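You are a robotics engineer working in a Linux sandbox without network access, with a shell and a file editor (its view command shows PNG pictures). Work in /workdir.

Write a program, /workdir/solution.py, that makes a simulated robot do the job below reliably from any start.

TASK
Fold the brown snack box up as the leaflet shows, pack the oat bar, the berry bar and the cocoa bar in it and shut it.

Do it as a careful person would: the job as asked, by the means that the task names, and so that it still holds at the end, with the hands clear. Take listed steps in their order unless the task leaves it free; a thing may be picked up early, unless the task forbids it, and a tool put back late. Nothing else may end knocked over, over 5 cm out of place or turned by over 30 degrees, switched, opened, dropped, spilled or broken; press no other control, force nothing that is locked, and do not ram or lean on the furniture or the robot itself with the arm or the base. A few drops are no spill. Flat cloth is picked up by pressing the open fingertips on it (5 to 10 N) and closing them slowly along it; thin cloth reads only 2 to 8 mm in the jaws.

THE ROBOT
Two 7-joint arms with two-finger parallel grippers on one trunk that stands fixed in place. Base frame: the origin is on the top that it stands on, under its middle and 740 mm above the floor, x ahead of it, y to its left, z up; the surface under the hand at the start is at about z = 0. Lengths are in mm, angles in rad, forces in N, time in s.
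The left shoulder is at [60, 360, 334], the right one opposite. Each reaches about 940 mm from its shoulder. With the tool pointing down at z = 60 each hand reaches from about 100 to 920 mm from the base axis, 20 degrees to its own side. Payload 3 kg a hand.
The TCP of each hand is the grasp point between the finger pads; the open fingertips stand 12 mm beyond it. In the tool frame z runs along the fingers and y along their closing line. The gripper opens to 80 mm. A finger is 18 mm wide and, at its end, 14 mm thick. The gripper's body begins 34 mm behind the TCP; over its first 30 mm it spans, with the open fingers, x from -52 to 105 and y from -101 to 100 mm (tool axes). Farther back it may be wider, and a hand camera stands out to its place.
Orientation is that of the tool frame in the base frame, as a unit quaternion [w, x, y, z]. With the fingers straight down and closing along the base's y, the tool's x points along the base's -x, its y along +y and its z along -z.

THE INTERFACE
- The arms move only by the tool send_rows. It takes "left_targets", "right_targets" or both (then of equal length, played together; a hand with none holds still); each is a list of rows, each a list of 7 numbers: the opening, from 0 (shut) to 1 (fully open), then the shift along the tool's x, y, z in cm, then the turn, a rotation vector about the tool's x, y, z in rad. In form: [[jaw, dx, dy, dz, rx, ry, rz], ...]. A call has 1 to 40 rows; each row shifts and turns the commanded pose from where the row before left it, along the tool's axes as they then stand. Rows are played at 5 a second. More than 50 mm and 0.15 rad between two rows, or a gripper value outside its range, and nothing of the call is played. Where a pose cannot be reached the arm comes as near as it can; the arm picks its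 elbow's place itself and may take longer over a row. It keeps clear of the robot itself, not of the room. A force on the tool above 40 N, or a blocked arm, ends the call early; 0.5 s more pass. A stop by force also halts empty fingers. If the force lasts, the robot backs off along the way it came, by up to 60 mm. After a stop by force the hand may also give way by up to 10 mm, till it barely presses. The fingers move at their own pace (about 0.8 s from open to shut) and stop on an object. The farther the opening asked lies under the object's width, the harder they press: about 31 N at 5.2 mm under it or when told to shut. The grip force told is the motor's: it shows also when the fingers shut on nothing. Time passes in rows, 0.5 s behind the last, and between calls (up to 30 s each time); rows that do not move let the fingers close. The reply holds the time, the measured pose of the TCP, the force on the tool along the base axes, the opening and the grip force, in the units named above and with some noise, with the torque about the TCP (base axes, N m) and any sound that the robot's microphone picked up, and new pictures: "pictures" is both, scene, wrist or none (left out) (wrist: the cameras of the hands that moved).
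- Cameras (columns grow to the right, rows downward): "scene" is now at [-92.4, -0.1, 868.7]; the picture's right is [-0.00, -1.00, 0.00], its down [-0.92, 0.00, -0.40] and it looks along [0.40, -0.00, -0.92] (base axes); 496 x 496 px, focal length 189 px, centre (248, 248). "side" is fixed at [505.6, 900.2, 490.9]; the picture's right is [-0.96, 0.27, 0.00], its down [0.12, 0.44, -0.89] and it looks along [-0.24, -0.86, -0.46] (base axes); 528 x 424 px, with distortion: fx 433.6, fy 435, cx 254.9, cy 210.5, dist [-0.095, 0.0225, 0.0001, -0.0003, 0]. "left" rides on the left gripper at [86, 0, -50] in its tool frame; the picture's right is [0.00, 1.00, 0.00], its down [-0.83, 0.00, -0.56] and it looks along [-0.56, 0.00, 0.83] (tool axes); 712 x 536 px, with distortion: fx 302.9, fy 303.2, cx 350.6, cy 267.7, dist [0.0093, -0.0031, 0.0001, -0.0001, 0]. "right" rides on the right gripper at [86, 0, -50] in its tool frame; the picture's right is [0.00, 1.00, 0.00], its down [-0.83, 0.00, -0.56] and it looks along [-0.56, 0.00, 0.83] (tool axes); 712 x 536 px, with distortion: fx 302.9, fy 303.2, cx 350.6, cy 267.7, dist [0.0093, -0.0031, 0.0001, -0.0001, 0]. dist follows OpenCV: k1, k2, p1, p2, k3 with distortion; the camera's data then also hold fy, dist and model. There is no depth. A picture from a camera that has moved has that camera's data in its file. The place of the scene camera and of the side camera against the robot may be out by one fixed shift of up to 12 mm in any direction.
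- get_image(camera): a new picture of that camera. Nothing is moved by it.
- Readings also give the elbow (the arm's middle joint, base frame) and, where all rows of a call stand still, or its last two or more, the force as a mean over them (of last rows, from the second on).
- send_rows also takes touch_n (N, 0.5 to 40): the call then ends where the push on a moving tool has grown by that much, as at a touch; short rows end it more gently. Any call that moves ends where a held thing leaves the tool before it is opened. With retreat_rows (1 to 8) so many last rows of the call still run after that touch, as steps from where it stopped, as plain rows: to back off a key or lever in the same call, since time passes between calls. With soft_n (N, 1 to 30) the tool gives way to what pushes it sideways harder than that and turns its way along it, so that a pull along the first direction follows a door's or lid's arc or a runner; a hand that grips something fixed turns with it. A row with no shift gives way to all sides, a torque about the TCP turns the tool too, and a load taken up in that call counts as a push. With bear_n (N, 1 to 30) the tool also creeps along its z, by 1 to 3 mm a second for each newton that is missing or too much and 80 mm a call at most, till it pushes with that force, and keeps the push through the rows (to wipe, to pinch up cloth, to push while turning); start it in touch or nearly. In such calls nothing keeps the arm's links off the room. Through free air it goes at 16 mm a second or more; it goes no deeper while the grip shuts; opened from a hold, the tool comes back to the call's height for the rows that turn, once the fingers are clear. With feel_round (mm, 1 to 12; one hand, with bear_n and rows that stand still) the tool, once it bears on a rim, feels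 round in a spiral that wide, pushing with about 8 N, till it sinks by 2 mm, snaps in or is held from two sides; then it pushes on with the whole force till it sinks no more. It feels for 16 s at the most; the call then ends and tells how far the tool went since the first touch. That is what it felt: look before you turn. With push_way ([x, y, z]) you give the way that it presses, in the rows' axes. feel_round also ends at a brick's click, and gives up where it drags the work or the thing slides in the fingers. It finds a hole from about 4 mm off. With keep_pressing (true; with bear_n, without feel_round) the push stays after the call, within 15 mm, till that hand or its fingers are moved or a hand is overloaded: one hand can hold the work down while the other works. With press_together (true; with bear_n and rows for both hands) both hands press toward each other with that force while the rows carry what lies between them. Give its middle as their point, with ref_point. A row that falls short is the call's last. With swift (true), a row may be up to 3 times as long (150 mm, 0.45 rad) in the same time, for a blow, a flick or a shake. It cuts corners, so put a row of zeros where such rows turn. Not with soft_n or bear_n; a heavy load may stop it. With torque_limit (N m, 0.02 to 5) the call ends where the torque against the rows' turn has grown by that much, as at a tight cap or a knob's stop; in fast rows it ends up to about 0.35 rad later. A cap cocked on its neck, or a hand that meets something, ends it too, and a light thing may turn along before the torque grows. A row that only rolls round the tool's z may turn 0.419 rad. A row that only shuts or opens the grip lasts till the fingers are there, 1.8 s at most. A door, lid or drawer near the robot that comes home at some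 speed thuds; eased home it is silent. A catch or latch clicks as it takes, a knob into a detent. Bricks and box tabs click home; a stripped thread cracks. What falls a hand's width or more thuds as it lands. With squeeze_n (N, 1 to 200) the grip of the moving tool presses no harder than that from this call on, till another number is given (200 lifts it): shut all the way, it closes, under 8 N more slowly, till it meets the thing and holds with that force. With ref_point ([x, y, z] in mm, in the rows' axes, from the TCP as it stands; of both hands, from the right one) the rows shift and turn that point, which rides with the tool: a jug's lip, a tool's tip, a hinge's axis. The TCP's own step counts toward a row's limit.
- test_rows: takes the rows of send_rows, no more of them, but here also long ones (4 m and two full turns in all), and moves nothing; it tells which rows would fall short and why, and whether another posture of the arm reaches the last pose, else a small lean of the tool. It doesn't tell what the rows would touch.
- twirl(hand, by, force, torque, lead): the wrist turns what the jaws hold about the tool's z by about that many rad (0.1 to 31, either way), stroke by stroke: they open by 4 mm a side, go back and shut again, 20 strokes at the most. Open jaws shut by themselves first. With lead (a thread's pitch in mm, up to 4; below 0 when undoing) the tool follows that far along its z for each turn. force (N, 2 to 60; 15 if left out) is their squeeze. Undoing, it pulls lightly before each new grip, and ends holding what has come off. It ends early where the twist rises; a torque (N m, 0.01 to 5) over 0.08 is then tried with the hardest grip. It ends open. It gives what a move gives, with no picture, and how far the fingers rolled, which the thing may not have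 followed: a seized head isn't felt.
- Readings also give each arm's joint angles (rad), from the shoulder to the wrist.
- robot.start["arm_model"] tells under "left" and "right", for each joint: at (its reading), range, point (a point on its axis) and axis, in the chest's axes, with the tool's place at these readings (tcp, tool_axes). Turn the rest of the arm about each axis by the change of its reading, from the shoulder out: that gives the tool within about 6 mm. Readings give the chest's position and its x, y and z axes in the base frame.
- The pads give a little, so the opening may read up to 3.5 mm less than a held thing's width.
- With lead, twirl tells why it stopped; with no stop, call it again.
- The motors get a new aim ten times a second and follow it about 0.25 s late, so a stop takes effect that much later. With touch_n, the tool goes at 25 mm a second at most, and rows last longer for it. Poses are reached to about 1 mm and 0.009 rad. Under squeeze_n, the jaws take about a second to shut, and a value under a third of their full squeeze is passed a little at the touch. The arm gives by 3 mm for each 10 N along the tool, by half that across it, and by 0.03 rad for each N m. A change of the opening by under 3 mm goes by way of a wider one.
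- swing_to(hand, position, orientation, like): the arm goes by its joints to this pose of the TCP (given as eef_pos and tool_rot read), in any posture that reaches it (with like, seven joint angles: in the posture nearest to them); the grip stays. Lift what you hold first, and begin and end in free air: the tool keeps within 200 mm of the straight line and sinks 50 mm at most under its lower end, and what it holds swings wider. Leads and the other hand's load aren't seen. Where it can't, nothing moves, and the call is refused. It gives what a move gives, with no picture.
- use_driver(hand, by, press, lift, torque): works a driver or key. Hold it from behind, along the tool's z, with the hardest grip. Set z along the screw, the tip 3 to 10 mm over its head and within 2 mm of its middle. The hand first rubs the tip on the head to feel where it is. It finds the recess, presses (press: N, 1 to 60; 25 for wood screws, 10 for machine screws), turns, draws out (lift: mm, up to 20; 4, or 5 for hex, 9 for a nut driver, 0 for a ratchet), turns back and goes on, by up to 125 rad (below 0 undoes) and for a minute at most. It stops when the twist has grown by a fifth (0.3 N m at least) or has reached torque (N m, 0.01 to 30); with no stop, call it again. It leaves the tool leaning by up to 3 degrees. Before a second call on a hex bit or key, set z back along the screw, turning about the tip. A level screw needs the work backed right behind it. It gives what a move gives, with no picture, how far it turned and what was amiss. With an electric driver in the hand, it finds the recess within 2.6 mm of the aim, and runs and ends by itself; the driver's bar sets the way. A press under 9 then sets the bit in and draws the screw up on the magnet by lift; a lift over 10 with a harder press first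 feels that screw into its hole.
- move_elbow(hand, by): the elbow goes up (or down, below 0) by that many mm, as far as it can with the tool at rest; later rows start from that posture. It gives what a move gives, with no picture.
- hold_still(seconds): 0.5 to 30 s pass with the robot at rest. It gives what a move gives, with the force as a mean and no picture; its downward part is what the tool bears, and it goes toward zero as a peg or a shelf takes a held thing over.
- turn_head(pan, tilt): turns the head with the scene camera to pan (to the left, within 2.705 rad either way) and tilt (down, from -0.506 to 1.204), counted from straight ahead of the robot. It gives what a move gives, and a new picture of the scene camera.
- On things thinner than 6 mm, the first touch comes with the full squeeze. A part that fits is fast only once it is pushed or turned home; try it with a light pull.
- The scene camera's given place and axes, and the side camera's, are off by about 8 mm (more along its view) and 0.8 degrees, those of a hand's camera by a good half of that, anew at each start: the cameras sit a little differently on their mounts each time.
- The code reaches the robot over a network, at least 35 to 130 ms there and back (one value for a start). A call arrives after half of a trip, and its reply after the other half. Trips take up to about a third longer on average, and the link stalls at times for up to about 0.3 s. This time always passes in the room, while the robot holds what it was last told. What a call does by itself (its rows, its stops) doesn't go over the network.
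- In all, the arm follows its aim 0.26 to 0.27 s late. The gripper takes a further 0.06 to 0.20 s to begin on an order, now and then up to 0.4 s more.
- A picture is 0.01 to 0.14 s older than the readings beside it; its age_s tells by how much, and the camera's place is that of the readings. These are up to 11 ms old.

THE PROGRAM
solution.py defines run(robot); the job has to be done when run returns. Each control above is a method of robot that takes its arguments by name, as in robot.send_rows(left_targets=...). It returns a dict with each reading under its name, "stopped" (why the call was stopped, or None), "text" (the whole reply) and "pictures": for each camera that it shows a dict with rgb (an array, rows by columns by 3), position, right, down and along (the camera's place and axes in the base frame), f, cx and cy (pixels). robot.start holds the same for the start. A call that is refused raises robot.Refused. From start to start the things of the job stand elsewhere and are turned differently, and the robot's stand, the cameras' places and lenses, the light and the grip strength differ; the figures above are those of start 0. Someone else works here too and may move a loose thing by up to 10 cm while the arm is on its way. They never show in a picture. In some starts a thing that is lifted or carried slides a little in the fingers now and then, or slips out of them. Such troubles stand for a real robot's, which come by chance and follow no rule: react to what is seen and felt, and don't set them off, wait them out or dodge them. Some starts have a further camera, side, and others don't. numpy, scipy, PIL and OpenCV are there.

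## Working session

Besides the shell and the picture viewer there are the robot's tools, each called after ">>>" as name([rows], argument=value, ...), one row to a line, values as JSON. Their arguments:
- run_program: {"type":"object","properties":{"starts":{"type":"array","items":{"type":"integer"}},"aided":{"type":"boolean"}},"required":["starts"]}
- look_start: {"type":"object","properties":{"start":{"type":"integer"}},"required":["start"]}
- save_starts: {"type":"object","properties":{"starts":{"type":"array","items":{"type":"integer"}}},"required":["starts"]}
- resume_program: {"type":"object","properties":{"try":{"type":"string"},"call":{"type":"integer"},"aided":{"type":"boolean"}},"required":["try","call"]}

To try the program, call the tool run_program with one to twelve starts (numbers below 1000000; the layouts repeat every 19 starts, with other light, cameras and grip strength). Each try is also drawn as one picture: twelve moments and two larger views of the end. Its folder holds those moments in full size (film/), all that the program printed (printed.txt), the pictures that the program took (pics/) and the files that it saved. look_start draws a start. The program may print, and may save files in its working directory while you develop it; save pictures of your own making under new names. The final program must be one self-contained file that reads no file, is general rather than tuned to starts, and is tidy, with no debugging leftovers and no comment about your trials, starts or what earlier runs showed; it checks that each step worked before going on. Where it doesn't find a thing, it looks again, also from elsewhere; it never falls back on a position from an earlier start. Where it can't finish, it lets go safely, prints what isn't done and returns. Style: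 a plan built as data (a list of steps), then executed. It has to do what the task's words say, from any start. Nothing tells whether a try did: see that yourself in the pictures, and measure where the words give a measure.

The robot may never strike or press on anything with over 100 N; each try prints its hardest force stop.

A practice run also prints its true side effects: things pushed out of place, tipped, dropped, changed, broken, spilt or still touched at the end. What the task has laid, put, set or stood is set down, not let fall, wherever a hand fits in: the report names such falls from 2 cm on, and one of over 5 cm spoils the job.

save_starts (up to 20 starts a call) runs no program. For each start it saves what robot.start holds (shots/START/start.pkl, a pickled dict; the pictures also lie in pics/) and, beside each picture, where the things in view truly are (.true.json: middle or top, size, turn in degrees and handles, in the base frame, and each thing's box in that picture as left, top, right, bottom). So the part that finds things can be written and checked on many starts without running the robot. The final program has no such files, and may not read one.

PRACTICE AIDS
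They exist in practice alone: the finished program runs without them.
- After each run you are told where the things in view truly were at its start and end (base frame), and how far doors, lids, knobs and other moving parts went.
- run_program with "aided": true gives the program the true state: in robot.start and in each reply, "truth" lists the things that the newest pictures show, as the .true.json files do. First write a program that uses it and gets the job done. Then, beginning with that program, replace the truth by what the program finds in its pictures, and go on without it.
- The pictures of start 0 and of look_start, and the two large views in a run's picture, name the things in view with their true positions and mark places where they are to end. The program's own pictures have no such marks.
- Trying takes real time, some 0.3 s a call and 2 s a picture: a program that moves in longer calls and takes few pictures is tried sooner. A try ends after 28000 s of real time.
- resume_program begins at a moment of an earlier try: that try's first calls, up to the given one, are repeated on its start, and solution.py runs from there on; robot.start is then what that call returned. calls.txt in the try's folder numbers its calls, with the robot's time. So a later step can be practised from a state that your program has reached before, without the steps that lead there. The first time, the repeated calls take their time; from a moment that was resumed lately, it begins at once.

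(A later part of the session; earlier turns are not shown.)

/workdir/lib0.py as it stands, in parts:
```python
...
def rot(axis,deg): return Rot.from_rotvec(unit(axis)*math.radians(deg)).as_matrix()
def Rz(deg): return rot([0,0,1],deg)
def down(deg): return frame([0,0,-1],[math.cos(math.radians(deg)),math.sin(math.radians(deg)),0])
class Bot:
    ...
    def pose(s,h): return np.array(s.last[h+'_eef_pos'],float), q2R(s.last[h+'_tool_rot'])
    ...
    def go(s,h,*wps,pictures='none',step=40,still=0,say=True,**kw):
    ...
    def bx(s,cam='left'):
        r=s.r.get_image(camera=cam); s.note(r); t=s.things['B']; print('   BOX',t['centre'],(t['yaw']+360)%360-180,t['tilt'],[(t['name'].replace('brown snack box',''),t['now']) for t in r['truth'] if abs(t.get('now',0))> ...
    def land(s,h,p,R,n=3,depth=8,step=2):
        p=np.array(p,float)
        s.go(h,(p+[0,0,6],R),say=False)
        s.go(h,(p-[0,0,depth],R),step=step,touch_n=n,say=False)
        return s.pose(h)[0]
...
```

>>> resume_program(try="runs/005_start4", call=16, aided=true)

```text
start 4: the program ran to its end; ended at 58 s after 25 calls; force stops 1, the hardest at 40 N; side effects: sb box is still touched; picture: runs/008_start4/film.png
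truly, at the start (base frame, mm): brown snack box middle [196.0, -119.0, 2.0], turned 143.0 degrees; oat bar middle [551.0, 444.0, 10.0], turned 60.0 degrees; brown snack box inside top [195.0, -120.0, 3.0], turned 143.0 degrees; berry bar middle [327.0, 366.0, 10.0], turned -175.0 degrees; cocoa bar middle [438.0, -478.0, 10.0], turned 58.0 degrees; battery pack middle [500.0, 270.0, 13.0], turned -168.0 degrees; leaflet middle [500.0, -63.0, 133.0], turned -91.0 degrees; charging chart middle [761.0, -50.0, 133.0], turned 90.0 degrees; battery pack middle [960.0, 150.0, 28.0], turned 90.0 degrees; brown snack box left front ear middle [355.0, -91.0, 2.0], turned to -0.0 degrees (shut 90.0, open 0.0); battery pack middle [960.0, 260.0, 28.0], turned 90.0 degrees; brown snack box left side middle [284.0, -185.0, 2.0], turned to 0.0 degrees (shut 90.0, open 0.0)
truly, at the end (base frame, mm): brown snack box middle [210.0, -49.0, 2.0], turned 148.0 degrees; oat bar middle [551.0, 444.0, 10.0], turned 60.0 degrees; brown snack box inside top [209.0, -50.0, 3.0], turned 148.0 degrees; berry bar middle [327.0, 366.0, 10.0], turned -175.0 degrees; cocoa bar middle [438.0, -478.0, 10.0], turned 58.0 degrees; brown snack box left side middle [303.0, -106.0, 2.0], turned to 0.2 degrees (shut 90.0, open 0.0); brown snack box right side middle [116.0, 9.0, 2.0], turned to 0.2 degrees (shut 90.0, open 0.0); brown snack box front wall middle [270.0, 50.0, 2.0], turned to 0.0 degrees (shut 90.0, open 0.0); brown snack box right front ear middle [178.0, 109.0, 2.0], turned to 0.0 degrees (shut 90.0, open 0.0); brown snack box left back ear middle [243.0, -204.0, 2.0], turned to 0.2 degrees (shut 90.0, open 0.0); brown snack box wall top middle [284.0, 72.0, 2.0], turned to -0.0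 degrees (shut 90.0, open 0.0); brown snack box inner wall middle [298.0, 95.0, 2.0], turned to -0.0 degrees (shut 90.0, open 0.0); brown snack box left front ear middle [365.0, -6.0, 2.0], turned to 0.0 degrees (shut 90.0, open 0.0); brown snack box back wall middle [149.0, -147.0, 2.0], turned to 0.0 degrees (shut 90.0, open 0.0); brown snack box right back ear middle [56.0, -88.0, 2.0], turned to 0.3 degrees (shut 90.0, open 0.0); leaflet middle [500.0, -63.0, 133.0], turned -91.0 degrees
truly, parts that move: brown snack box left front ear turns from 90 (shut) to 0 (open) degrees: -0 at the start, -0 to -0 on the way, 0 at the end; brown snack box left side turns from 90 (shut) to 0 (open) degrees: 0 at the start, 0 to 0.2 on the way, 0.2 at the end; brown snack box front wall turns from 90 (shut) to 0 (open) degrees: 0 at the start, 0 to 0 on the way, 0 at the end; brown snack box wall top turns from 90 (shut) to 0 (open) degrees: -0 at the start, -0 to -0 on the way, -0 at the end; brown snack box right side turns from 90 (shut) to 0 (open) degrees: 0.2 at the start, 0.2 to 0.2 on the way, 0.2 at the end; brown snack box right front ear turns from 90 (shut) to 0 (open) degrees: 0 at the start, 0 to 0 on the way, 0 at the end; brown snack box inner wall turns from 90 (shut) to 0 (open) degrees: -0 at the start, -0 to -0 on the way, -0 at the end; brown snack box back wall turns from 90 (shut) to 0 (open) degrees: -0 at the start, -0 to -0 on the way, 0 at the end
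   BOX [210.0, -48.0, 2.0] -32.0 0 []
   > stopped in row 5 (left hand): the force on the tool changed by as much as was asked; the commanded pose now li
left at [189.   11.4  16.7] err [ 0.  -0.1  6.2] [-0.  -0.2  0.1] F [0.3, 5.9, 19.3] w 0.0 q [ 2.02  0.57 -0.84  2.76 -0.83 -0.33  1.58]
   > stopped in row 5 (right hand): the force on the tool changed by as much as was asked; the commanded pose now l
right at [ 325.6 -146.3   12.3] err [-1.01 -1.85  0.7 ] [0.1 0.1 0.1] F [-0.3, -0.3, -0.3] w 80.1 q [ 0.74  0.34  0.02  2.82  0.35 -0.02 -2.17]
right at [ 323.4 -144.2   12.5] err [ 9.51 -7.7   0.9 ] [0.  0.1 0.1] F [-0.9, 0.0, 0.8] w 80.1 q [ 0.75  0.34  0.02  2.83  0.35 -0.02 -2.16]
   > stopped in row 6 (right hand): the force on the tool changed by as much as was asked; the commanded pose now l
[147.15 -21.49  12.5 ]
right at [ 322.9 -142.4   12.5] err [-0.02 -0.26  0.5 ] [0.1 0.1 0.1] F [0.2, -0.7, -0.8] w 80.1 q [ 0.76  0.34  0.02  2.82  0.35 -0.02 -2.16]
   > stopped in row 3 (right hand): the force on the tool passed its limit at 40 N (the readings are from after the
   BOX [210.0, -48.0, 2.0] -32.0 0 []
right at [ 323.4 -142.6   15. ] err [ 0.58 -0.52 -0.38] [0.1 0.1 0.1] F [0.4, 0.2, 0.0] w 80.1 q [ 0.76  0.33  0.01  2.83  0.35 -0.01 -2.15]
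   BOX [210.0, -49.0, 2.0] -32.0 0 []
right at [ 323.4 -142.6   18.4] err [ 0.88 -0.71 -0.35] [0.1 0.1 0.1] F [-0.7, 0.4, 1.0] w 80.1 q [ 0.78  0.31  0.    2.83  0.35  0.   -2.15]
   BOX [210.0, -49.0, 2.0] -32.0 0 []
right at [ 322.2 -142.5   24.1] err [ 0.5  -1.12  0.37] [0.1 0.1 0.1] F [0.3, -0.6, 0.6] w 80.1 q [ 0.8   0.29 -0.02  2.84  0.34  0.02 -2.14]
   BOX [210.0, -49.0, 2.0] -32.0 0 []
right at [ 320.8 -141.3   26.9] err [ 0.36 -0.71 -0.1 ] [0.1 0.1 0.1] F [-0.7, -0.2, 0.0] w 80.1 q [ 0.81  0.27 -0.03  2.85  0.34  0.03 -2.14]
   BOX [210.0, -49.0, 2.0] -32.0 0 []
right at [ 317.5 -138.9   26.7] err [ 0.09 -0.2  -0.3 ] [0.1 0.1 0.1] F [0.9, -0.3, 0.8] w 80.1 q [ 0.82  0.27 -0.03  2.85  0.34  0.02 -2.13]
   BOX [210.0, -49.0, 2.0] -32.0 0 []
right at [ 310.5 -134.8   27.5] err [-0.37 -0.19  0.5 ] [0.1 0.1 0.1] F [0.6, -0.3, 0.5] w 80.1 q [ 0.84  0.27 -0.02  2.85  0.34  0.02 -2.1 ]
   BOX [210.0, -49.0, 2.0] -32.0 0 []
```

```bash
cd /workdir; tail -n +17 runs/008_start4/calls.txt | head -12; cat lib0.py > solution.py; cat >> solution.py <<'EOF'
def run(robot):
    b=Bot(robot)
    c,a=b.bx('right'); B=Rz(a)
    W=lambda *p: c+B@np.array(p,float)
    RR=B@down(0)
    def st():
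        print('      local',B.T@(b.pose('right')[0]-c),'F',B.T@b.last['right_contact_force'],'FL',B.T@b.last['left_contact_force'])
    b.go('right',(W(152,-20,30),RR),say=False)
    b.go('right',(W(150,-20,13.5),RR),step=2,say=False); st()
    for u in np.arange(149,142,-0.7):
        b.go('right',(W(u,-20,13.5),RR),step=.35,still=4,say=False); st()
        if (B.T@b.last['right_contact_force'])[0]>5: break
    for i in range(8):
        p=b.cmd['right'][0]
        b.go('right',(p+[0,0,2],RR),step=.5,still=3,say=False,bear_n=6,push_way=[-1,0,0]); st()
        b.bx('right')
EOF
```

```text
17 26.6 s get_image
18 29.5 s send_rows
19 30.3 s send_rows
20 31.9 s send_rows
21 33.7 s send_rows
22 35.3 s send_rows
23 40.7 s send_rows
24 41.5 s send_rows
25 43.0 s send_rows
26 44.3 s send_rows
27 46.2 s send_rows
28 47.3 s send_rows
```

>>> resume_program(try="runs/008_start4", call=23, aided=true)

```text
start 4: the program ran to its end; ended at 80 s after 29 calls; force stops 0; side effects: sb box is still touched; picture: runs/009_start4/film.png
truly, at the start (base frame, mm): brown snack box middle [196.0, -119.0, 2.0], turned 143.0 degrees; oat bar middle [551.0, 444.0, 10.0], turned 60.0 degrees; brown snack box inside top [195.0, -120.0, 3.0], turned 143.0 degrees; berry bar middle [327.0, 366.0, 10.0], turned -175.0 degrees; cocoa bar middle [438.0, -478.0, 10.0], turned 58.0 degrees; battery pack middle [500.0, 270.0, 13.0], turned -168.0 degrees; leaflet middle [500.0, -63.0, 133.0], turned -91.0 degrees; charging chart middle [761.0, -50.0, 133.0], turned 90.0 degrees; battery pack middle [960.0, 150.0, 28.0], turned 90.0 degrees; brown snack box left front ear middle [355.0, -91.0, 2.0], turned to -0.0 degrees (shut 90.0, open 0.0); battery pack middle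 [960.0, 260.0, 28.0], turned 90.0 degrees; brown snack box left side middle [284.0, -185.0, 2.0], turned to 0.0 degrees (shut 90.0, open 0.0)
truly, at the end (base frame, mm): brown snack box middle [209.0, -49.0, 2.0], turned 148.0 degrees; oat bar middle [551.0, 444.0, 10.0], turned 60.0 degrees; brown snack box inside top [208.0, -50.0, 3.0], turned 148.0 degrees; berry bar middle [327.0, 366.0, 10.0], turned -175.0 degrees; cocoa bar middle [438.0, -478.0, 10.0], turned 58.0 degrees; brown snack box left side middle [303.0, -107.0, 2.0], turned to 1.3 degrees (shut 90.0, open 0.0); brown snack box right side middle [116.0, 9.0, 2.0], turned to 0.2 degrees (shut 90.0, open 0.0); brown snack box front wall middle [270.0, 49.0, 2.0], turned to 0.0 degrees (shut 90.0, open 0.0); brown snack box right front ear middle [178.0, 109.0, 2.0], turned to 0.0 degrees (shut 90.0, open 0.0); brown snack box left back ear middle [242.0, -205.0, 2.0], turned to 0.2 degrees (shut 90.0, open 0.0); brown snack box wall top middle [284.0, 72.0, 2.0], turned to -0.0 degrees (shut 90.0, open 0.0); brown snack box back wall middle [148.0, -147.0, 2.0], turned to 0.0 degrees (shut 90.0, open 0.0); brown snack box inner wall middle [298.0, 94.0, 2.0], turned to -0.0 degrees (shut 90.0, open 0.0); brown snack box left front ear middle [365.0, -8.0, 2.0], turned to 0.0 degrees (shut 90.0, open 0.0); brown snack box right back ear middle [55.0, -88.0, 2.0], turned to 0.3 degrees (shut 90.0, open 0.0); brown snack box left lid wing middle [173.0, -296.0, 2.0], turned to 0.0 degrees (shut 90.0, open 0.0)
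truly, parts that move: brown snack box left front ear turns from 90 (shut) to 0 (open) degrees: -0 at the start, -0 to -0 on the way, 0 at the end; brown snack box left side turns from 90 (shut) to 0 (open) degrees: 0 at the start, 0 to 1.3 on the way, 1.3 at the end; brown snack box front wall turns from 90 (shut) to 0 (open) degrees: 0 at the start, 0 to 0 on the way, 0 at the end; brown snack box wall top turns from 90 (shut) to 0 (open) degrees: -0 at the start, -0 to -0 on the way, -0 at the end; brown snack box right side turns from 90 (shut) to 0 (open) degrees: 0.2 at the start, 0.2 to 0.2 on the way, 0.2 at the end; brown snack box right front ear turns from 90 (shut) to 0 (open) degrees: 0 at the start, 0 to 0 on the way, 0 at the end; brown snack box inner wall turns from 90 (shut) to 0 (open) degrees: -0 at the start, -0 to -0 on the way, -0 at the end; brown snack box back wall turns from 90 (shut) to 0 (open) degrees: -0 at the start, -0 to -0 on the way, 0 at the end
   BOX [210.0, -49.0, 2.0] -32.0 0 []
      local [151.48 -20.31  14.2 ] F [ 0.6  -0.21  0.3 ] FL [-0.75  2.71 19.2 ]
      local [150.58 -20.76  13.2 ] F [-0.58 -0.01 -0.6 ] FL [-0.43  3.15 19.1 ]
      local [149.7  -21.43  14.2 ] F [-0.2  -0.24  0.2 ] FL [ 0.02  3.55 20.7 ]
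      local [149.03 -20.55  13.4 ] F [-0.47 -0.76 -0.3 ] FL [-0.22  2.81 19.8 ]
      local [150.16 -21.02  14.3 ] F [-0.5   0.99  0.4 ] FL [-0.99  3.28 19.6 ]
      local [148.84 -20.43  12.9 ] F [-1.19  0.2  -0.6 ] FL [-1.6   3.13 19.  ]
      local [148.84 -20.43  12.9 ] F [0.56 0.23 0.5 ] FL [-0.59  3.4  20.9 ]
      local [148.4  -20.47  13.7 ] F [ 0.2 -0.7  0.9] FL [-0.57  3.18 19.3 ]
      local [147.46 -21.05  13.6 ] F [ 0.35 -0.37  0.9 ] FL [-0.76  2.35 19.1 ]
      local [146.03 -20.65  13.5 ] F [-0.87  0.64 -0.8 ] FL [-1.45  2.51 19.5 ]
      local [146.03 -20.65  13.5 ] F [0.23 0.38 0.  ] FL [-0.66  2.18 20.1 ]
      local [141.51 -20.77  15.5 ] F [ 5.49 -1.05  0.3 ] FL [-1.97  2.78 19.6 ]
   BOX [209.0, -49.0, 2.0] -32.0 0 []
      local [135.67 -21.23  17.1 ] F [ 0.42  0.26 -0.1 ] FL [-2.41  2.15 19.4 ]
   BOX [209.0, -49.0, 2.0] -32.0 0 []
      local [124.69 -21.02  19.5 ] F [ 0.7  -0.74  0.8 ] FL [-1.6   2.18 20.6 ]
   BOX [209.0, -49.0, 2.0] -32.0 0 []
      local [114.39 -20.97  21.5 ] F [-0.33  0.15 -0.4 ] FL [-0.9   2.39 20.2 ]
   BOX [209.0, -49.0, 2.0] -32.0 0 []
      local [103.78 -20.4   23.3 ] F [ 0.59  0.37 -0.8 ] FL [-1.62  2.41 19.8 ]
   BOX [209.0, -49.0, 2.0] -32.0 0 []
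      local [ 93.18 -20.42  25.7 ] F [-1.55  0.21  0.2 ] FL [-1.27  2.98 20.3 ]
   BOX [209.0, -49.0, 2.0] -32.0 0 []
      local [ 82.21 -20.79  27.3 ] F [-0.3  -0.66  1.  ] FL [-1.69  2.13 20.1 ]
   BOX [209.0, -49.0, 2.0] -32.0 0 []
      local [ 72.62 -20.54  29.  ] F [ 1.38 -0.32 -0.4 ] FL [-0.5   1.93 19.7 ]
   BOX [209.0, -49.0, 2.0] -32.0 0 []
```

```bash
cd /workdir; python3 -c "
from PIL import Image
a=Image.open('runs/003_start18/pics/038_left.png').rotate(180).crop((290,40,430,200)).resize((840,960),Image.LANCZOS)
b=Image.open('runs/002_start10/pics/008_right.png').rotate(180).crop((110,40,250,200)).resize((840,960),Image.LANCZOS)
W=Image.new('RGB',(1680,960)); W.paste(a,(0,0)); W.paste(b,(840,0)); W=W.point(lambda v:int(255*(v/255)**0.6)); W.save('pics/m.png')
"
```

```text
(no output)
```

View /workdir/pics/m.png

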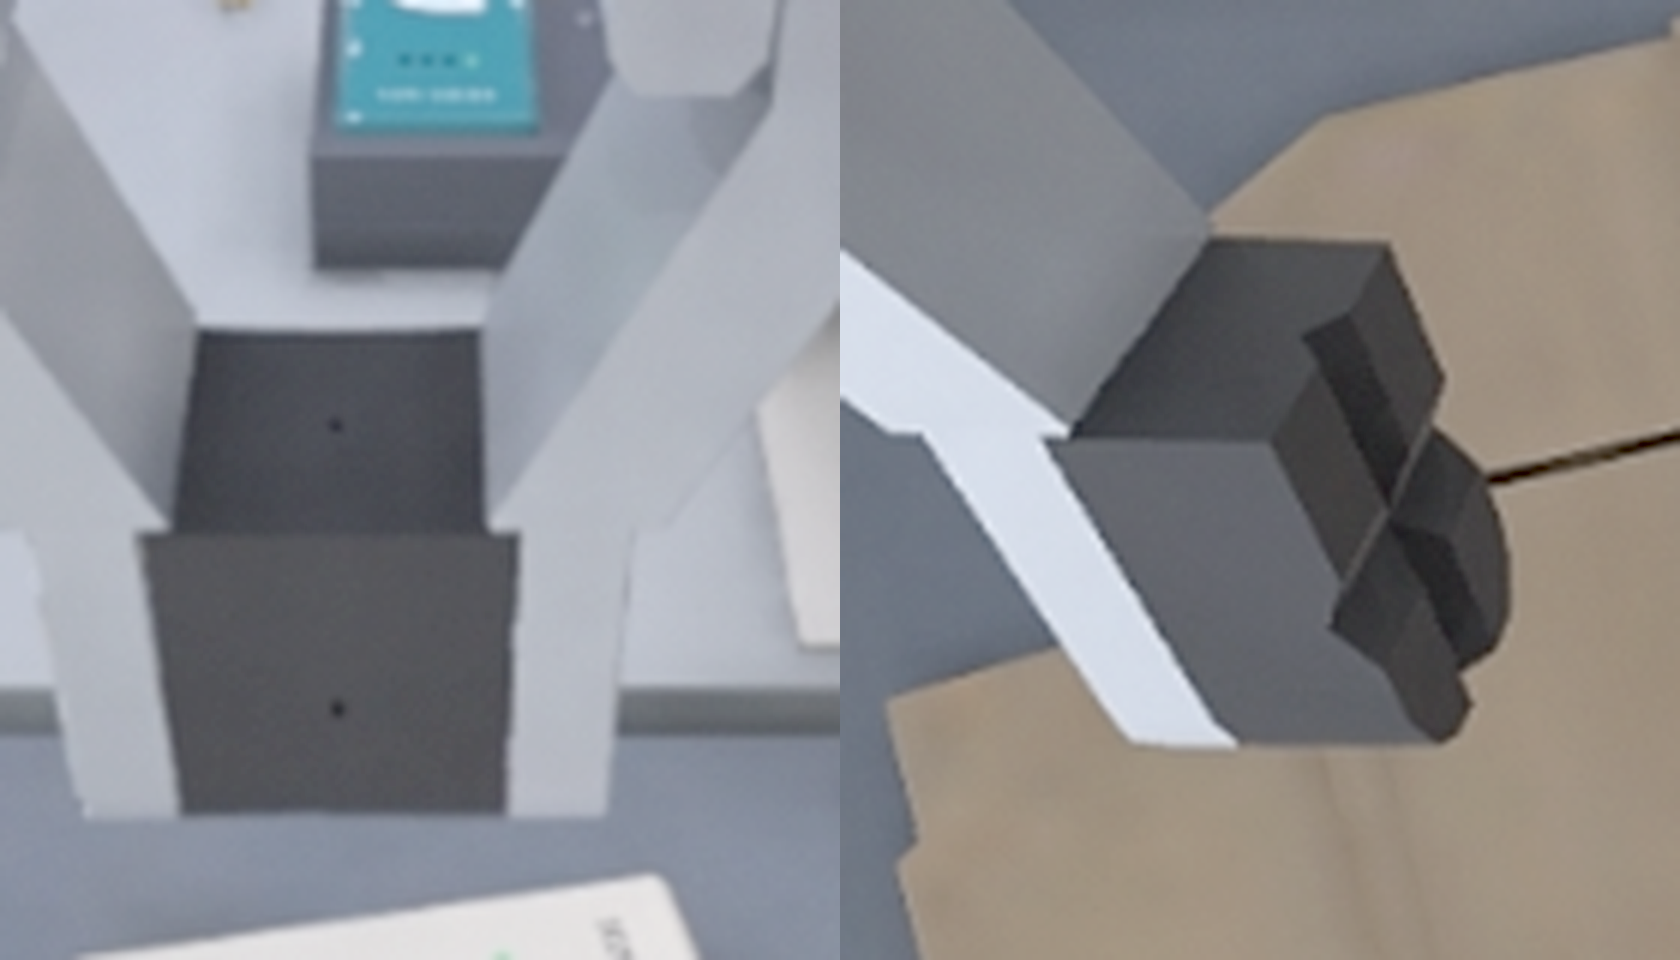

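```bash
cd /workdir; cat lib0.py > solution.py; cat >> solution.py <<'EOF'
def run(robot):
    b=Bot(robot)
    c,a=b.bx('right'); B=Rz(a)
    W=lambda *p: c+B@np.array(p,float)
    RR=B@down(0)
    def st(tag=''):
        print(tag,'      local',B.T@(b.pose('right')[0]-c),'F',B.T@b.last['right_contact_force'],'FL',B.T@b.last['left_contact_force'],b.last['right_width'])
    def rel(d,R,**kw):
        b.go('right',(b.cmd['right'][0]+B@np.array(d,float),R),say=False,**kw); st(d)
    b.land('right',W(149,-20,12.3),RR); st()
    rel([0,0,0],RR,still=5,bear_n=3)
    for i in range(8):
        rel([-1.5,0,0],RR,step=.5,still=3,bear_n=3)
        if (B.T@b.last['right_contact_force'])[0]>8: break
    for i in range(8):
        rel([-0.3,0,1.5],RR,step=.5,still=3)
        b.bx('right')
EOF
```

```text
(no output)
```

>>> resume_program(try="runs/008_start4", call=23, aided=true)

```text
start 4: the program ran to its end; ended at 78 s after 28 calls; force stops 0; side effects: sb box is still touched; picture: runs/010_start4/film.png
truly, at the start (base frame, mm): brown snack box middle [196.0, -119.0, 2.0], turned 143.0 degrees; oat bar middle [551.0, 444.0, 10.0], turned 60.0 degrees; brown snack box inside top [195.0, -120.0, 3.0], turned 143.0 degrees; berry bar middle [327.0, 366.0, 10.0], turned -175.0 degrees; cocoa bar middle [438.0, -478.0, 10.0], turned 58.0 degrees; battery pack middle [500.0, 270.0, 13.0], turned -168.0 degrees; leaflet middle [500.0, -63.0, 133.0], turned -91.0 degrees; charging chart middle [761.0, -50.0, 133.0], turned 90.0 degrees; battery pack middle [960.0, 150.0, 28.0], turned 90.0 degrees; brown snack box left front ear middle [355.0, -91.0, 2.0], turned to -0.0 degrees (shut 90.0, open 0.0); battery pack middle [960.0, 260.0, 28.0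], turned 90.0 degrees; brown snack box left side middle [284.0, -185.0, 2.0], turned to 0.0 degrees (shut 90.0, open 0.0)
truly, at the end (base frame, mm): brown snack box middle [204.0, -47.0, 2.0], turned 148.0 degrees; oat bar middle [551.0, 444.0, 10.0], turned 60.0 degrees; brown snack box inside top [204.0, -48.0, 3.0], turned 148.0 degrees; berry bar middle [327.0, 366.0, 10.0], turned -175.0 degrees; cocoa bar middle [438.0, -478.0, 10.0], turned 58.0 degrees; brown snack box left side middle [298.0, -105.0, 2.0], turned to 0.2 degrees (shut 90.0, open 0.0); brown snack box right side middle [111.0, 12.0, 2.0], turned to 0.2 degrees (shut 90.0, open 0.0); brown snack box front wall middle [266.0, 51.0, 2.0], turned to 0.0 degrees (shut 90.0, open 0.0); brown snack box right front ear middle [174.0, 111.0, 2.0], turned to 0.0 degrees (shut 90.0, open 0.0); brown snack box left back ear middle [237.0, -202.0, 2.0], turned to 0.2 degrees (shut 90.0, open 0.0); brown snack box wall top middle [280.0, 74.0, 2.0], turned to -0.0 degrees (shut 90.0, open 0.0); brown snack box inner wall middle [294.0, 96.0, 2.0], turned to -0.0 degrees (shut 90.0, open 0.0); brown snack box left front ear middle [360.0, -5.0, 2.0], turned to 0.0 degrees (shut 90.0, open 0.0); brown snack box back wall middle [143.0, -144.0, 2.0], turned to 0.0 degrees (shut 90.0, open 0.0); brown snack box right back ear middle [50.0, -85.0, 2.0], turned to 0.3 degrees (shut 90.0, open 0.0); leaflet middle [500.0, -63.0, 133.0], turned -91.0 degrees
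truly, parts that move: brown snack box left front ear turns from 90 (shut) to 0 (open) degrees: -0 at the start, -0 to -0 on the way, 0 at the end; brown snack box left side turns from 90 (shut) to 0 (open) degrees: 0 at the start, 0 to 0.3 on the way, 0.2 at the end; brown snack box right side turns from 90 (shut) to 0 (open) degrees: 0.2 at the start, 0.2 to 0.2 on the way, 0.2 at the end; brown snack box front wall turns from 90 (shut) to 0 (open) degrees: 0 at the start, 0 to 0 on the way, 0 at the end; brown snack box right front ear turns from 90 (shut) to 0 (open) degrees: 0 at the start, 0 to 0 on the way, 0 at the end; brown snack box left back ear turns from 90 (shut) to 0 (open) degrees: 0.2 at the start, 0.2 to 0.2 on the way, 0.2 at the end; brown snack box wall top turns from 90 (shut) to 0 (open) degrees: -0 at the start, -0 to -0 on the way, -0 at the end; brown snack box inner wall turns from 90 (shut) to 0 (open) degrees: -0 at the start, -0 to -0 on the way, -0 at the end
   BOX [210.0, -49.0, 2.0] -32.0 0 []
   > stopped in row 5 (right hand): the force on the tool changed by as much as was asked; the commanded pose now l
       local [150.37 -19.48  12.5 ] F [0.1  0.41 1.7 ] FL [-1.69  1.19  3.9 ] 80.0
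[0, 0, 0]       local [150.4  -19.34  12.4 ] F [-1.34  0.82  4.9 ] FL [-0.75  0.83  1.6 ] 80.0
[-1.5, 0, 0]       local [149.33 -19.89  12.2 ] F [-0.49  0.4   6.5 ] FL [0.39 0.13 1.1 ] 80.1
[-1.5, 0, 0]       local [147.22 -19.91  12.1 ] F [0.43 0.63 0.3 ] FL [-1.25 -1.02  2.4 ] 80.0
[-1.5, 0, 0]       local [145.73 -19.78  12.4 ] F [ 0.06 -0.67  2.2 ] FL [ 0.3  -1.23  1.  ] 80.0
[-1.5, 0, 0]       local [144.23 -19.66  12.3 ] F [-1.05 -0.77  4.4 ] FL [-0.38  0.23 -0.9 ] 80.0
[-1.5, 0, 0]       local [142.51 -19.55  12.2 ] F [0.57 1.54 2.4 ] FL [-0.15 -0.33  1.1 ] 80.0
[-1.5, 0, 0]       local [141.27 -19.26  12.2 ] F [-0.4  -1.43  3.8 ] FL [-0.74  0.24  1.4 ] 80.0
[-1.5, 0, 0]       local [139.49 -19.43  12.3 ] F [ 3.16 -0.15  2.8 ] FL [-1.21 -0.52  1.3 ] 80.0
[-1.5, 0, 0]       local [137.84 -19.99  12.4 ] F [-1.16 -5.32 19.5 ] FL [-0.59  0.57  1.4 ] 80.0
[-0.3, 0, 1.5]       local [136.89 -20.35  12.5 ] F [ 0.28 -1.01  1.5 ] FL [0.81 0.98 1.2 ] 80.0
   BOX [205.0, -47.0, 2.0] -32.0 0 []
[-0.3, 0, 1.5]       local [136.89 -19.41  14.4 ] F [ 0.79 -0.33  0.6 ] FL [-0.34 -0.21  1.7 ] 80.1
   BOX [205.0, -47.0, 2.0] -32.0 0 []
[-0.3, 0, 1.5]       local [135.7  -19.21  16.5 ] F [-0.49 -0.54  0.  ] FL [-0.46 -0.4   1.4 ] 80.1
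   BOX [204.0, -46.0, 2.0] -32.0 0 []
[-0.3, 0, 1.5]       local [136.28 -20.14  18.5 ] F [0.92 0.22 0.8 ] FL [-1.03 -0.05  1.1 ] 80.1
   BOX [204.0, -46.0, 2.0] -32.0 0 []
[-0.3, 0, 1.5]       local [136.37 -20.09  19.4 ] F [0.67 0.06 0.5 ] FL [-0.94  0.    1.8 ] 80.1
   BOX [204.0, -46.0, 2.0] -32.0 0 []
[-0.3, 0, 1.5]       local [135.91 -20.49  21.9 ] F [-0.23 -0.38  0.2 ] FL [-0.02  0.22  0.9 ] 80.1
   BOX [204.0, -46.0, 2.0] -32.0 0 []
[-0.3, 0, 1.5]       local [135.53 -20.26  23.2 ] F [-0.33 -0.79  0.8 ] FL [-0.53 -0.1   1.4 ] 80.1
   BOX [204.0, -46.0, 2.0] -32.0 0 []
[-0.3, 0, 1.5]       local [135.28 -19.47  24.1 ] F [-0.39  0.82  0.4 ] FL [-0.13  0.39  1.2 ] 80.1
   BOX [204.0, -47.0, 2.0] -32.0 0 []
```

```bash
cd /workdir; cat >> lib0.py <<'EOF'
    def keep(s,h,n=20,still=10):
        s.go(h,s.cmd[h],still=still,bear_n=n,keep_pressing=True)
EOF
cat lib0.py > solution.py; cat >> solution.py <<'EOF'
def run(robot):
    b=Bot(robot)
    c,a=b.bx('right'); B=Rz(a)
    W=lambda *p: c+B@np.array(p,float)
    RR=B@down(0)
    b.keep('left',25)
    def st(tag=''):
        print(tag,'      local',B.T@(b.pose('right')[0]-c),'F',B.T@b.last['right_contact_force'],'FL',B.T@b.last['left_contact_force'],b.last['right_width'])
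    def rel(d,R,**kw):
        b.go('right',(b.cmd['right'][0]+B@np.array(d,float),R),say=False,**kw); st(d)
    b.land('right',W(147,-20,12.3),RR); st()
    rel([0,0,0],RR,still=5,bear_n=3)
    for i in range(8):
        rel([-1.5,0,0],RR,step=.5,still=3,bear_n=3)
        if (B.T@b.last['right_contact_force'])[0]>8: break
    for i in range(8):
        rel([-0.3,0,1.5],RR,step=.5,still=3)
        b.bx('right')
EOF
```

```text
(no output)
```

>>> resume_program(try="runs/008_start4", call=23, aided=true)

```text
start 4: the program ran to its end; ended at 81 s after 29 calls; force stops 2, the hardest at 40 N; side effects: sb box is still touched; picture: runs/011_start4/film.png
truly, at the start (base frame, mm): brown snack box middle [196.0, -119.0, 2.0], turned 143.0 degrees; oat bar middle [551.0, 444.0, 10.0], turned 60.0 degrees; brown snack box inside top [195.0, -120.0, 3.0], turned 143.0 degrees; berry bar middle [327.0, 366.0, 10.0], turned -175.0 degrees; cocoa bar middle [438.0, -478.0, 10.0], turned 58.0 degrees; battery pack middle [500.0, 270.0, 13.0], turned -168.0 degrees; leaflet middle [500.0, -63.0, 133.0], turned -91.0 degrees; charging chart middle [761.0, -50.0, 133.0], turned 90.0 degrees; battery pack middle [960.0, 150.0, 28.0], turned 90.0 degrees; brown snack box left front ear middle [355.0, -91.0, 2.0], turned to -0.0 degrees (shut 90.0, open 0.0); battery pack middle [960.0, 260.0, 28.0], turned 90.0 degrees; brown snack box left side middle [284.0, -185.0, 2.0], turned to 0.0 degrees (shut 90.0, open 0.0)
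truly, at the end (base frame, mm): brown snack box middle [203.0, -45.0, 2.0], turned 148.0 degrees; oat bar middle [551.0, 444.0, 10.0], turned 60.0 degrees; brown snack box inside top [202.0, -46.0, 3.0], turned 148.0 degrees; berry bar middle [327.0, 366.0, 10.0], turned -175.0 degrees; cocoa bar middle [438.0, -478.0, 10.0], turned 58.0 degrees; brown snack box left side middle [297.0, -103.0, 2.0], turned to 0.0 degrees (shut 90.0, open 0.0); brown snack box right side middle [110.0, 13.0, 2.0], turned to 0.2 degrees (shut 90.0, open 0.0); brown snack box front wall middle [264.0, 53.0, 2.0], turned to 0.0 degrees (shut 90.0, open 0.0); brown snack box left back ear middle [236.0, -200.0, 2.0], turned to 0.2 degrees (shut 90.0, open 0.0); brown snack box right front ear middle [172.0, 113.0, 2.0], turned to 0.0 degrees (shut 90.0, open 0.0); brown snack box wall top middle [278.0, 76.0, 2.0], turned to -0.0 degrees (shut 90.0, open 0.0); brown snack box inner wall middle [292.0, 98.0, 2.0], turned to -0.0 degrees (shut 90.0, open 0.0); brown snack box left front ear middle [359.0, -3.0, 2.0], turned to 0.0 degrees (shut 90.0, open 0.0); brown snack box back wall middle [142.0, -143.0, 2.0], turned to -0.0 degrees (shut 90.0, open 0.0); brown snack box right back ear middle [49.0, -84.0, 2.0], turned to 0.3 degrees (shut 90.0, open 0.0); leaflet middle [500.0, -63.0, 133.0], turned -91.0 degrees
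truly, parts that move: brown snack box left front ear turns from 90 (shut) to 0 (open) degrees: -0 at the start, -0 to -0 on the way, 0 at the end; brown snack box left side turns from 90 (shut) to 0 (open) degrees: 0 at the start, 0 to 0.2 on the way, 0 at the end; brown snack box right side turns from 90 (shut) to 0 (open) degrees: 0.2 at the start, 0.2 to 0.2 on the way, 0.2 at the end; brown snack box front wall turns from 90 (shut) to 0 (open) degrees: 0 at the start, 0 to 0 on the way, 0 at the end; brown snack box right front ear turns from 90 (shut) to 0 (open) degrees: 0 at the start, 0 to 0 on the way, 0 at the end; brown snack box left back ear turns from 90 (shut) to 0 (open) degrees: 0.2 at the start, 0.2 to 0.2 on the way, 0.2 at the end; brown snack box wall top turns from 90 (shut) to 0 (open) degrees: -0 at the start, -0 to -0 on the way, -0 at the end; brown snack box inner wall turns from 90 (shut) to 0 (open) degrees: -0 at the start, -0 to -0 on the way, -0 at the end
0. 0.] [-0.1  0.   0.2] F [1.2, 3.6, 24.4] w 0.1 q [ 2.02  0.58 -0.84  2.76 -0.83 -0.34  1.58]
   > stopped in row 5 (right hand): the force on the tool changed by as much as was asked; the commanded pose now l
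       local [147.78 -19.68  12.5 ] F [ 0.58  0.01 -0.1 ] FL [-0.68  4.29 25.4 ] 80.1
   > stopped in row 6 (right hand): the force on the tool passed its limit at 40 N (the readings are from after the
[0, 0, 0]       local [148.83 -19.85  12.3 ] F [-0.6  -0.73  3.2 ] FL [-1.37  0.68  1.6 ] 80.1
[-1.5, 0, 0]       local [147.17 -19.83  12.4 ] F [ 0.1  -1.47  3.9 ] FL [0.15 0.33 2.2 ] 80.1
   > stopped in row 7 (right hand): the force on the tool passed its limit at 40 N (the readings are from after the
[-1.5, 0, 0]       local [145.12 -19.57  12.3 ] F [ 1.09  0.33 -1.  ] FL [0.46 0.4  0.1 ] 79.8
[-1.5, 0, 0]       local [143.88 -19.28  12.5 ] F [-0.59 -0.37  2.  ] FL [-0.35 -0.57  0.4 ] 79.7
[-1.5, 0, 0]       local [141.5  -19.24  12.5 ] F [-1.44  0.99  6.1 ] FL [-1.32  0.23 -0.2 ] 79.7
[-1.5, 0, 0]       local [140.96 -19.7   12.1 ] F [ 0.7  -0.74  5.5 ] FL [ 0.5  -0.04  0.6 ] 79.7
[-1.5, 0, 0]       local [139.19 -19.51  12.4 ] F [ 0.2  -1.64  5.7 ] FL [-0.14  0.98  0.3 ] 79.7
[-1.5, 0, 0]       local [137.53 -19.12  12.6 ] F [-1.43  0.4   5.5 ] FL [-0.26  0.42 -0.1 ] 79.7
[-1.5, 0, 0]       local [135.89 -19.33  12.3 ] F [-0.88  0.28  0.2 ] FL [ 0.07 -0.31  0.2 ] 79.8
[-0.3, 0, 1.5]       local [135.02 -19.63  13.2 ] F [-0.9  0.5  0. ] FL [ 0.14 -0.03  0.1 ] 79.8
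   BOX [204.0, -45.0, 2.0] -32.0 0 []
[-0.3, 0, 1.5]       local [134.73 -18.99  15.1 ] F [ 0.64 -0.07 -0.4 ] FL [-0.53 -0.1   0.7 ] 79.8
   BOX [203.0, -45.0, 2.0] -32.0 0 []
[-0.3, 0, 1.5]       local [133.32 -18.81  16.2 ] F [-0.38 -0.71 -0.4 ] FL [-0.19  0.12  0.7 ] 79.8
   BOX [203.0, -45.0, 2.0] -32.0 0 []
[-0.3, 0, 1.5]       local [134.19 -19.44  18.7 ] F [ 0.4  -0.46  0.1 ] FL [-0.52  0.27  0.9 ] 79.8
   BOX [203.0, -45.0, 2.0] -32.0 0 []
[-0.3, 0, 1.5]       local [134.33 -19.47  19.6 ] F [-0.38  0.23  0.3 ] FL [-1.04  0.53  0.6 ] 79.8
   BOX [203.0, -45.0, 2.0] -32.0 0 []
[-0.3, 0, 1.5]       local [134.42 -19.42  22.8 ] F [-0.5 -0.9  0.1] FL [ 0.1  -0.53  0.8 ] 79.8
   BOX [203.0, -45.0, 2.0] -32.0 0 []
[-0.3, 0, 1.5]       local [133.35 -19.97  23.7 ] F [ 0.22  0.02 -0.1 ] FL [ 0.26 -0.42  0.8 ] 79.8
   BOX [203.0, -45.0, 2.0] -32.0 0 []
[-0.3, 0, 1.5]       local [133.94 -18.66  25.  ] F [-0.06 -0.28  0.3 ] FL [-0.07  0.31 -0.1 ] 79.8
   BOX [203.0, -45.0, 2.0] -32.0 0 []
```

```bash
cd /workdir; cat lib0.py > solution.py; cat >> solution.py <<'EOF'
def run(robot):
    b=Bot(robot); h='left'
    c,a=b.bx(h); B=Rz(a)
    W=lambda *p: c+B@np.array(p,float)
    def st(tag=''):
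        p,R=b.pose(h); p=B.T@(p-c); R=B.T@R; w=b.last[h+'_width']
        s=np.sign(R[0,1])
        print(tag,'tcp',p,'outer pad',p+R@[0,s*w/2,11.4],'inner tip',p+R@[0,-s*(w/2+9),12.2],'F',B.T@b.last[h+'_contact_force'],'T',B.T@b.last[h+'_wrist_torque'],w,b.last[h+'_finger_force'])
    R0=B@down(90)
    def Rt(t): return B@rot([0,1,0],t)@down(90)
    b.go(h,(W(99,0,60),Rt(0)),say=False)
    b.land(h,W(99,0,15.2),Rt(0)); st()
    b.go(h,b.cmd[h],still=10,bear_n=15,say=False); st()
    b.jaw[h]=0
    b.go(h,b.cmd[h],still=10,squeeze_n=8,say=False); st(); b.bx(h)
    for i in range(8):
        p,R=b.cmd[h]; piv=p+R@[0,0,12]+B@[-45,0,0]; Q=B@rot([0,1,0],-2)@B.T
        b.go(h,(piv+Q@(p-piv),Q@R),still=3,say=False); st(); b.bx(h)
EOF
```

```text
(no output)
```

>>> resume_program(try="runs/005_start4", call=16, aided=true)

```text
start 4: the program ran to its end; ended at 55 s after 23 calls; force stops 1, the hardest at 40 N; side effects: none; picture: runs/012_start4/film.png
truly, at the start (base frame, mm): brown snack box middle [196.0, -119.0, 2.0], turned 143.0 degrees; oat bar middle [551.0, 444.0, 10.0], turned 60.0 degrees; brown snack box inside top [195.0, -120.0, 3.0], turned 143.0 degrees; berry bar middle [327.0, 366.0, 10.0], turned -175.0 degrees; cocoa bar middle [438.0, -478.0, 10.0], turned 58.0 degrees; battery pack middle [500.0, 270.0, 13.0], turned -168.0 degrees; leaflet middle [500.0, -63.0, 133.0], turned -91.0 degrees; charging chart middle [761.0, -50.0, 133.0], turned 90.0 degrees; battery pack middle [960.0, 150.0, 28.0], turned 90.0 degrees; brown snack box left front ear middle [355.0, -91.0, 2.0], turned to -0.0 degrees (shut 90.0, open 0.0); battery pack middle [960.0, 260.0, 28.0], turned 90.0 degrees; brown snack box left side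 middle [284.0, -185.0, 2.0], turned to 0.0 degrees (shut 90.0, open 0.0)
truly, at the end (base frame, mm): brown snack box middle [209.0, -49.0, 2.0], turned 148.0 degrees; oat bar middle [551.0, 444.0, 10.0], turned 60.0 degrees; brown snack box inside top [208.0, -50.0, 3.0], turned 148.0 degrees; berry bar middle [327.0, 366.0, 10.0], turned -175.0 degrees; cocoa bar middle [438.0, -478.0, 10.0], turned 58.0 degrees; brown snack box left side middle [303.0, -106.0, 2.0], turned to 0.5 degrees (shut 90.0, open 0.0); brown snack box left back ear middle [243.0, -204.0, 2.0], turned to 0.2 degrees (shut 90.0, open 0.0); brown snack box left front ear middle [364.0, -6.0, 2.0], turned to 0.0 degrees (shut 90.0, open 0.0); brown snack box back wall middle [149.0, -147.0, 2.0], turned to -0.0 degrees (shut 90.0, open 0.0); brown snack box front wall middle [269.0, 50.0, 2.0], turned to 0.0 degrees (shut 90.0, open 0.0); brown snack box wall top middle [283.0, 72.0, 2.0], turned to -0.0 degrees (shut 90.0, open 0.0); brown snack box inner wall middle [297.0, 95.0, 2.0], turned to -0.0 degrees (shut 90.0, open 0.0); brown snack box right side middle [115.0, 9.0, 2.0], turned to 0.2 degrees (shut 90.0, open 0.0); leaflet middle [500.0, -63.0, 133.0], turned -91.0 degrees; brown snack box left lid wing middle [175.0, -296.0, 2.0], turned to 0.0 degrees (shut 90.0, open 0.0); brown snack box right back ear middle [55.0, -89.0, 2.0], turned to 0.3 degrees (shut 90.0, open 0.0)
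truly, parts that move: brown snack box left front ear turns from 90 (shut) to 0 (open) degrees: -0 at the start, -0 to -0 on the way, 0 at the end; brown snack box left side turns from 90 (shut) to 0 (open) degrees: 0 at the start, 0 to 0.5 on the way, 0.5 at the end; brown snack box front wall turns from 90 (shut) to 0 (open) degrees: 0 at the start, 0 to 0.1 on the way, 0 at the end; brown snack box wall top turns from 90 (shut) to 0 (open) degrees: -0 at the start, -0 to -0 on the way, -0 at the end; brown snack box right side turns from 90 (shut) to 0 (open) degrees: 0.2 at the start, 0.2 to 0.2 on the way, 0.2 at the end; brown snack box right front ear turns from 90 (shut) to 0 (open) degrees: 0 at the start, 0 to 0 on the way, 0 at the end; brown snack box inner wall turns from 90 (shut) to 0 (open) degrees: -0 at the start, -0 to -0 on the way, -0 at the end; brown snack box back wall turns from 90 (shut) to 0 (open) degrees: -0 at the start, -0 to 0.1 on the way, -0 at the end
   BOX [210.0, -48.0, 2.0] -32.0 0 []
   > stopped in row 5 (left hand): the force on the tool changed by as much as was asked; the commanded pose now li
 tcp [100.28  -1.02  15.6 ] outer pad [140.28  -0.91   4.38] inner tip [51.38 -1.15  3.18] F [-0.03  0.81  1.2 ] T [-0.02  0.03  0.  ] 79.9 0.1
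 tcp [100.21  -1.29  14.4 ] outer pad [140.01  -1.25   2.47] inner tip [51.1  -1.33  2.86] F [-2.77  1.22 14.8 ] T [-0.04  0.66 -0.06] 79.9 0.2
 tcp [99.36 -1.82 14.5 ] outer pad [135.53  -1.95   2.68] inner tip [53.93 -1.67  2.83] F [-4.18  0.46 14.6 ] T [0.01 0.69 0.06] 72.6 6.9
   BOX [212.0, -50.0, 2.0] -32.0 0 []
   > stopped in row 2 (left hand): the force on the tool passed its limit at 40 N (the readings are from after the 
 tcp [100.64  -1.03  14.6 ] outer pad [133.61  -1.12   2.55] inner tip [58.21 -0.86  3.23] F [ 0.01 -1.53  0.6 ] T [-0.    0.04  0.01] 66.4 0.0
   BOX [209.0, -48.0, 2.0] -31.0 0 []
 tcp [99.87 -1.5  16.1 ] outer pad [125.89  -1.52   5.21] inner tip [65.32 -1.52  3.22] F [0.04 0.5  0.2 ] T [ 0.02 -0.03  0.01] 51.6 0.1
   BOX [209.0, -49.0, 2.0] -31.0 0 []
 tcp [100.15  -1.57  17.8 ] outer pad [115.99  -1.56   7.32] inner tip [76.71 -1.6   4.19] F [ 0.13  0.55 -0.1 ] T [-0.02 -0.02 -0.01] 30.4 0.1
   BOX [209.0, -49.0, 2.0] -32.0 0 []
 tcp [99.67 -0.8  19.7 ] outer pad [103.3   -0.8    8.58] inner tip [89.23 -0.83  6.49] F [-0.22 -0.02  0.2 ] T [ 0.03 -0.01 -0.02] 5.2 0.1
   BOX [209.0, -49.0, 2.0] -32.0 0 []
 tcp [99.46 -1.41 21.2 ] outer pad [100.87  -1.35   9.89] inner tip [92.04 -1.37  7.98] F [-0.47  0.18  0.3 ] T [-0.03  0.01  0.01] 0.0 18.0
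   BOX [209.0, -49.0, 2.0] -32.0 0 []
 tcp [98.94 -2.09 22.8 ] outer pad [100.81  -2.09  11.55] inner tip [92.06 -2.08  9.29] F [ 0.22  0.02 -0.1 ] T [-0.01  0.01  0.  ] 0.0 17.7
   BOX [209.0, -49.0, 2.0] -32.0 0 []
 tcp [97.81 -1.03 23.5 ] outer pad [100.01  -1.03  12.32] inner tip [91.33 -1.04  9.79] F [ 0.42  0.26 -0.1 ] T [ 0.02 -0.01  0.02] 0.0 18.2
   BOX [209.0, -49.0, 2.0] -32.0 0 []
 tcp [98.05 -1.23 25.8 ] outer pad [100.68  -1.21  14.71] inner tip [92.1  -1.22 11.85] F [0.7 0.2 0.5] T [ 0.03 -0.01 -0.01] 0.0 17.9
   BOX [209.0, -49.0, 2.0] -32.0 0 []
```

```bash
cd /workdir; cat lib0.py > solution.py; cat >> solution.py <<'EOF'
def run(robot):
    b=Bot(robot); h='left'
    b.go(h,([250,0,60],down(180)),say=False)
    p0=np.array([250,0,60.]); out=[]
    seq=[[0,0,0]]*3+[[0,0,-.25*i] for i in range(24)]+[[0,0,-6+.25*i] for i in range(24)]+[[.25*i,0,0] for i in range(24)]+[[0,0,0],[0,0,20],[0,0,0],[0,20,0],[0,0,0],[20,0,0],[0,0,0],[0,0,20],[0,0,0]]
    for d in seq:
        b.go(h,(p0+d,down(180)),say=False)
        p,R=b.pose(h); print(np.array(d),p-p0,b.last[h+'_tool_rot'],b.last[h+'_joint angles'])
EOF
```

```text
(no output)
```

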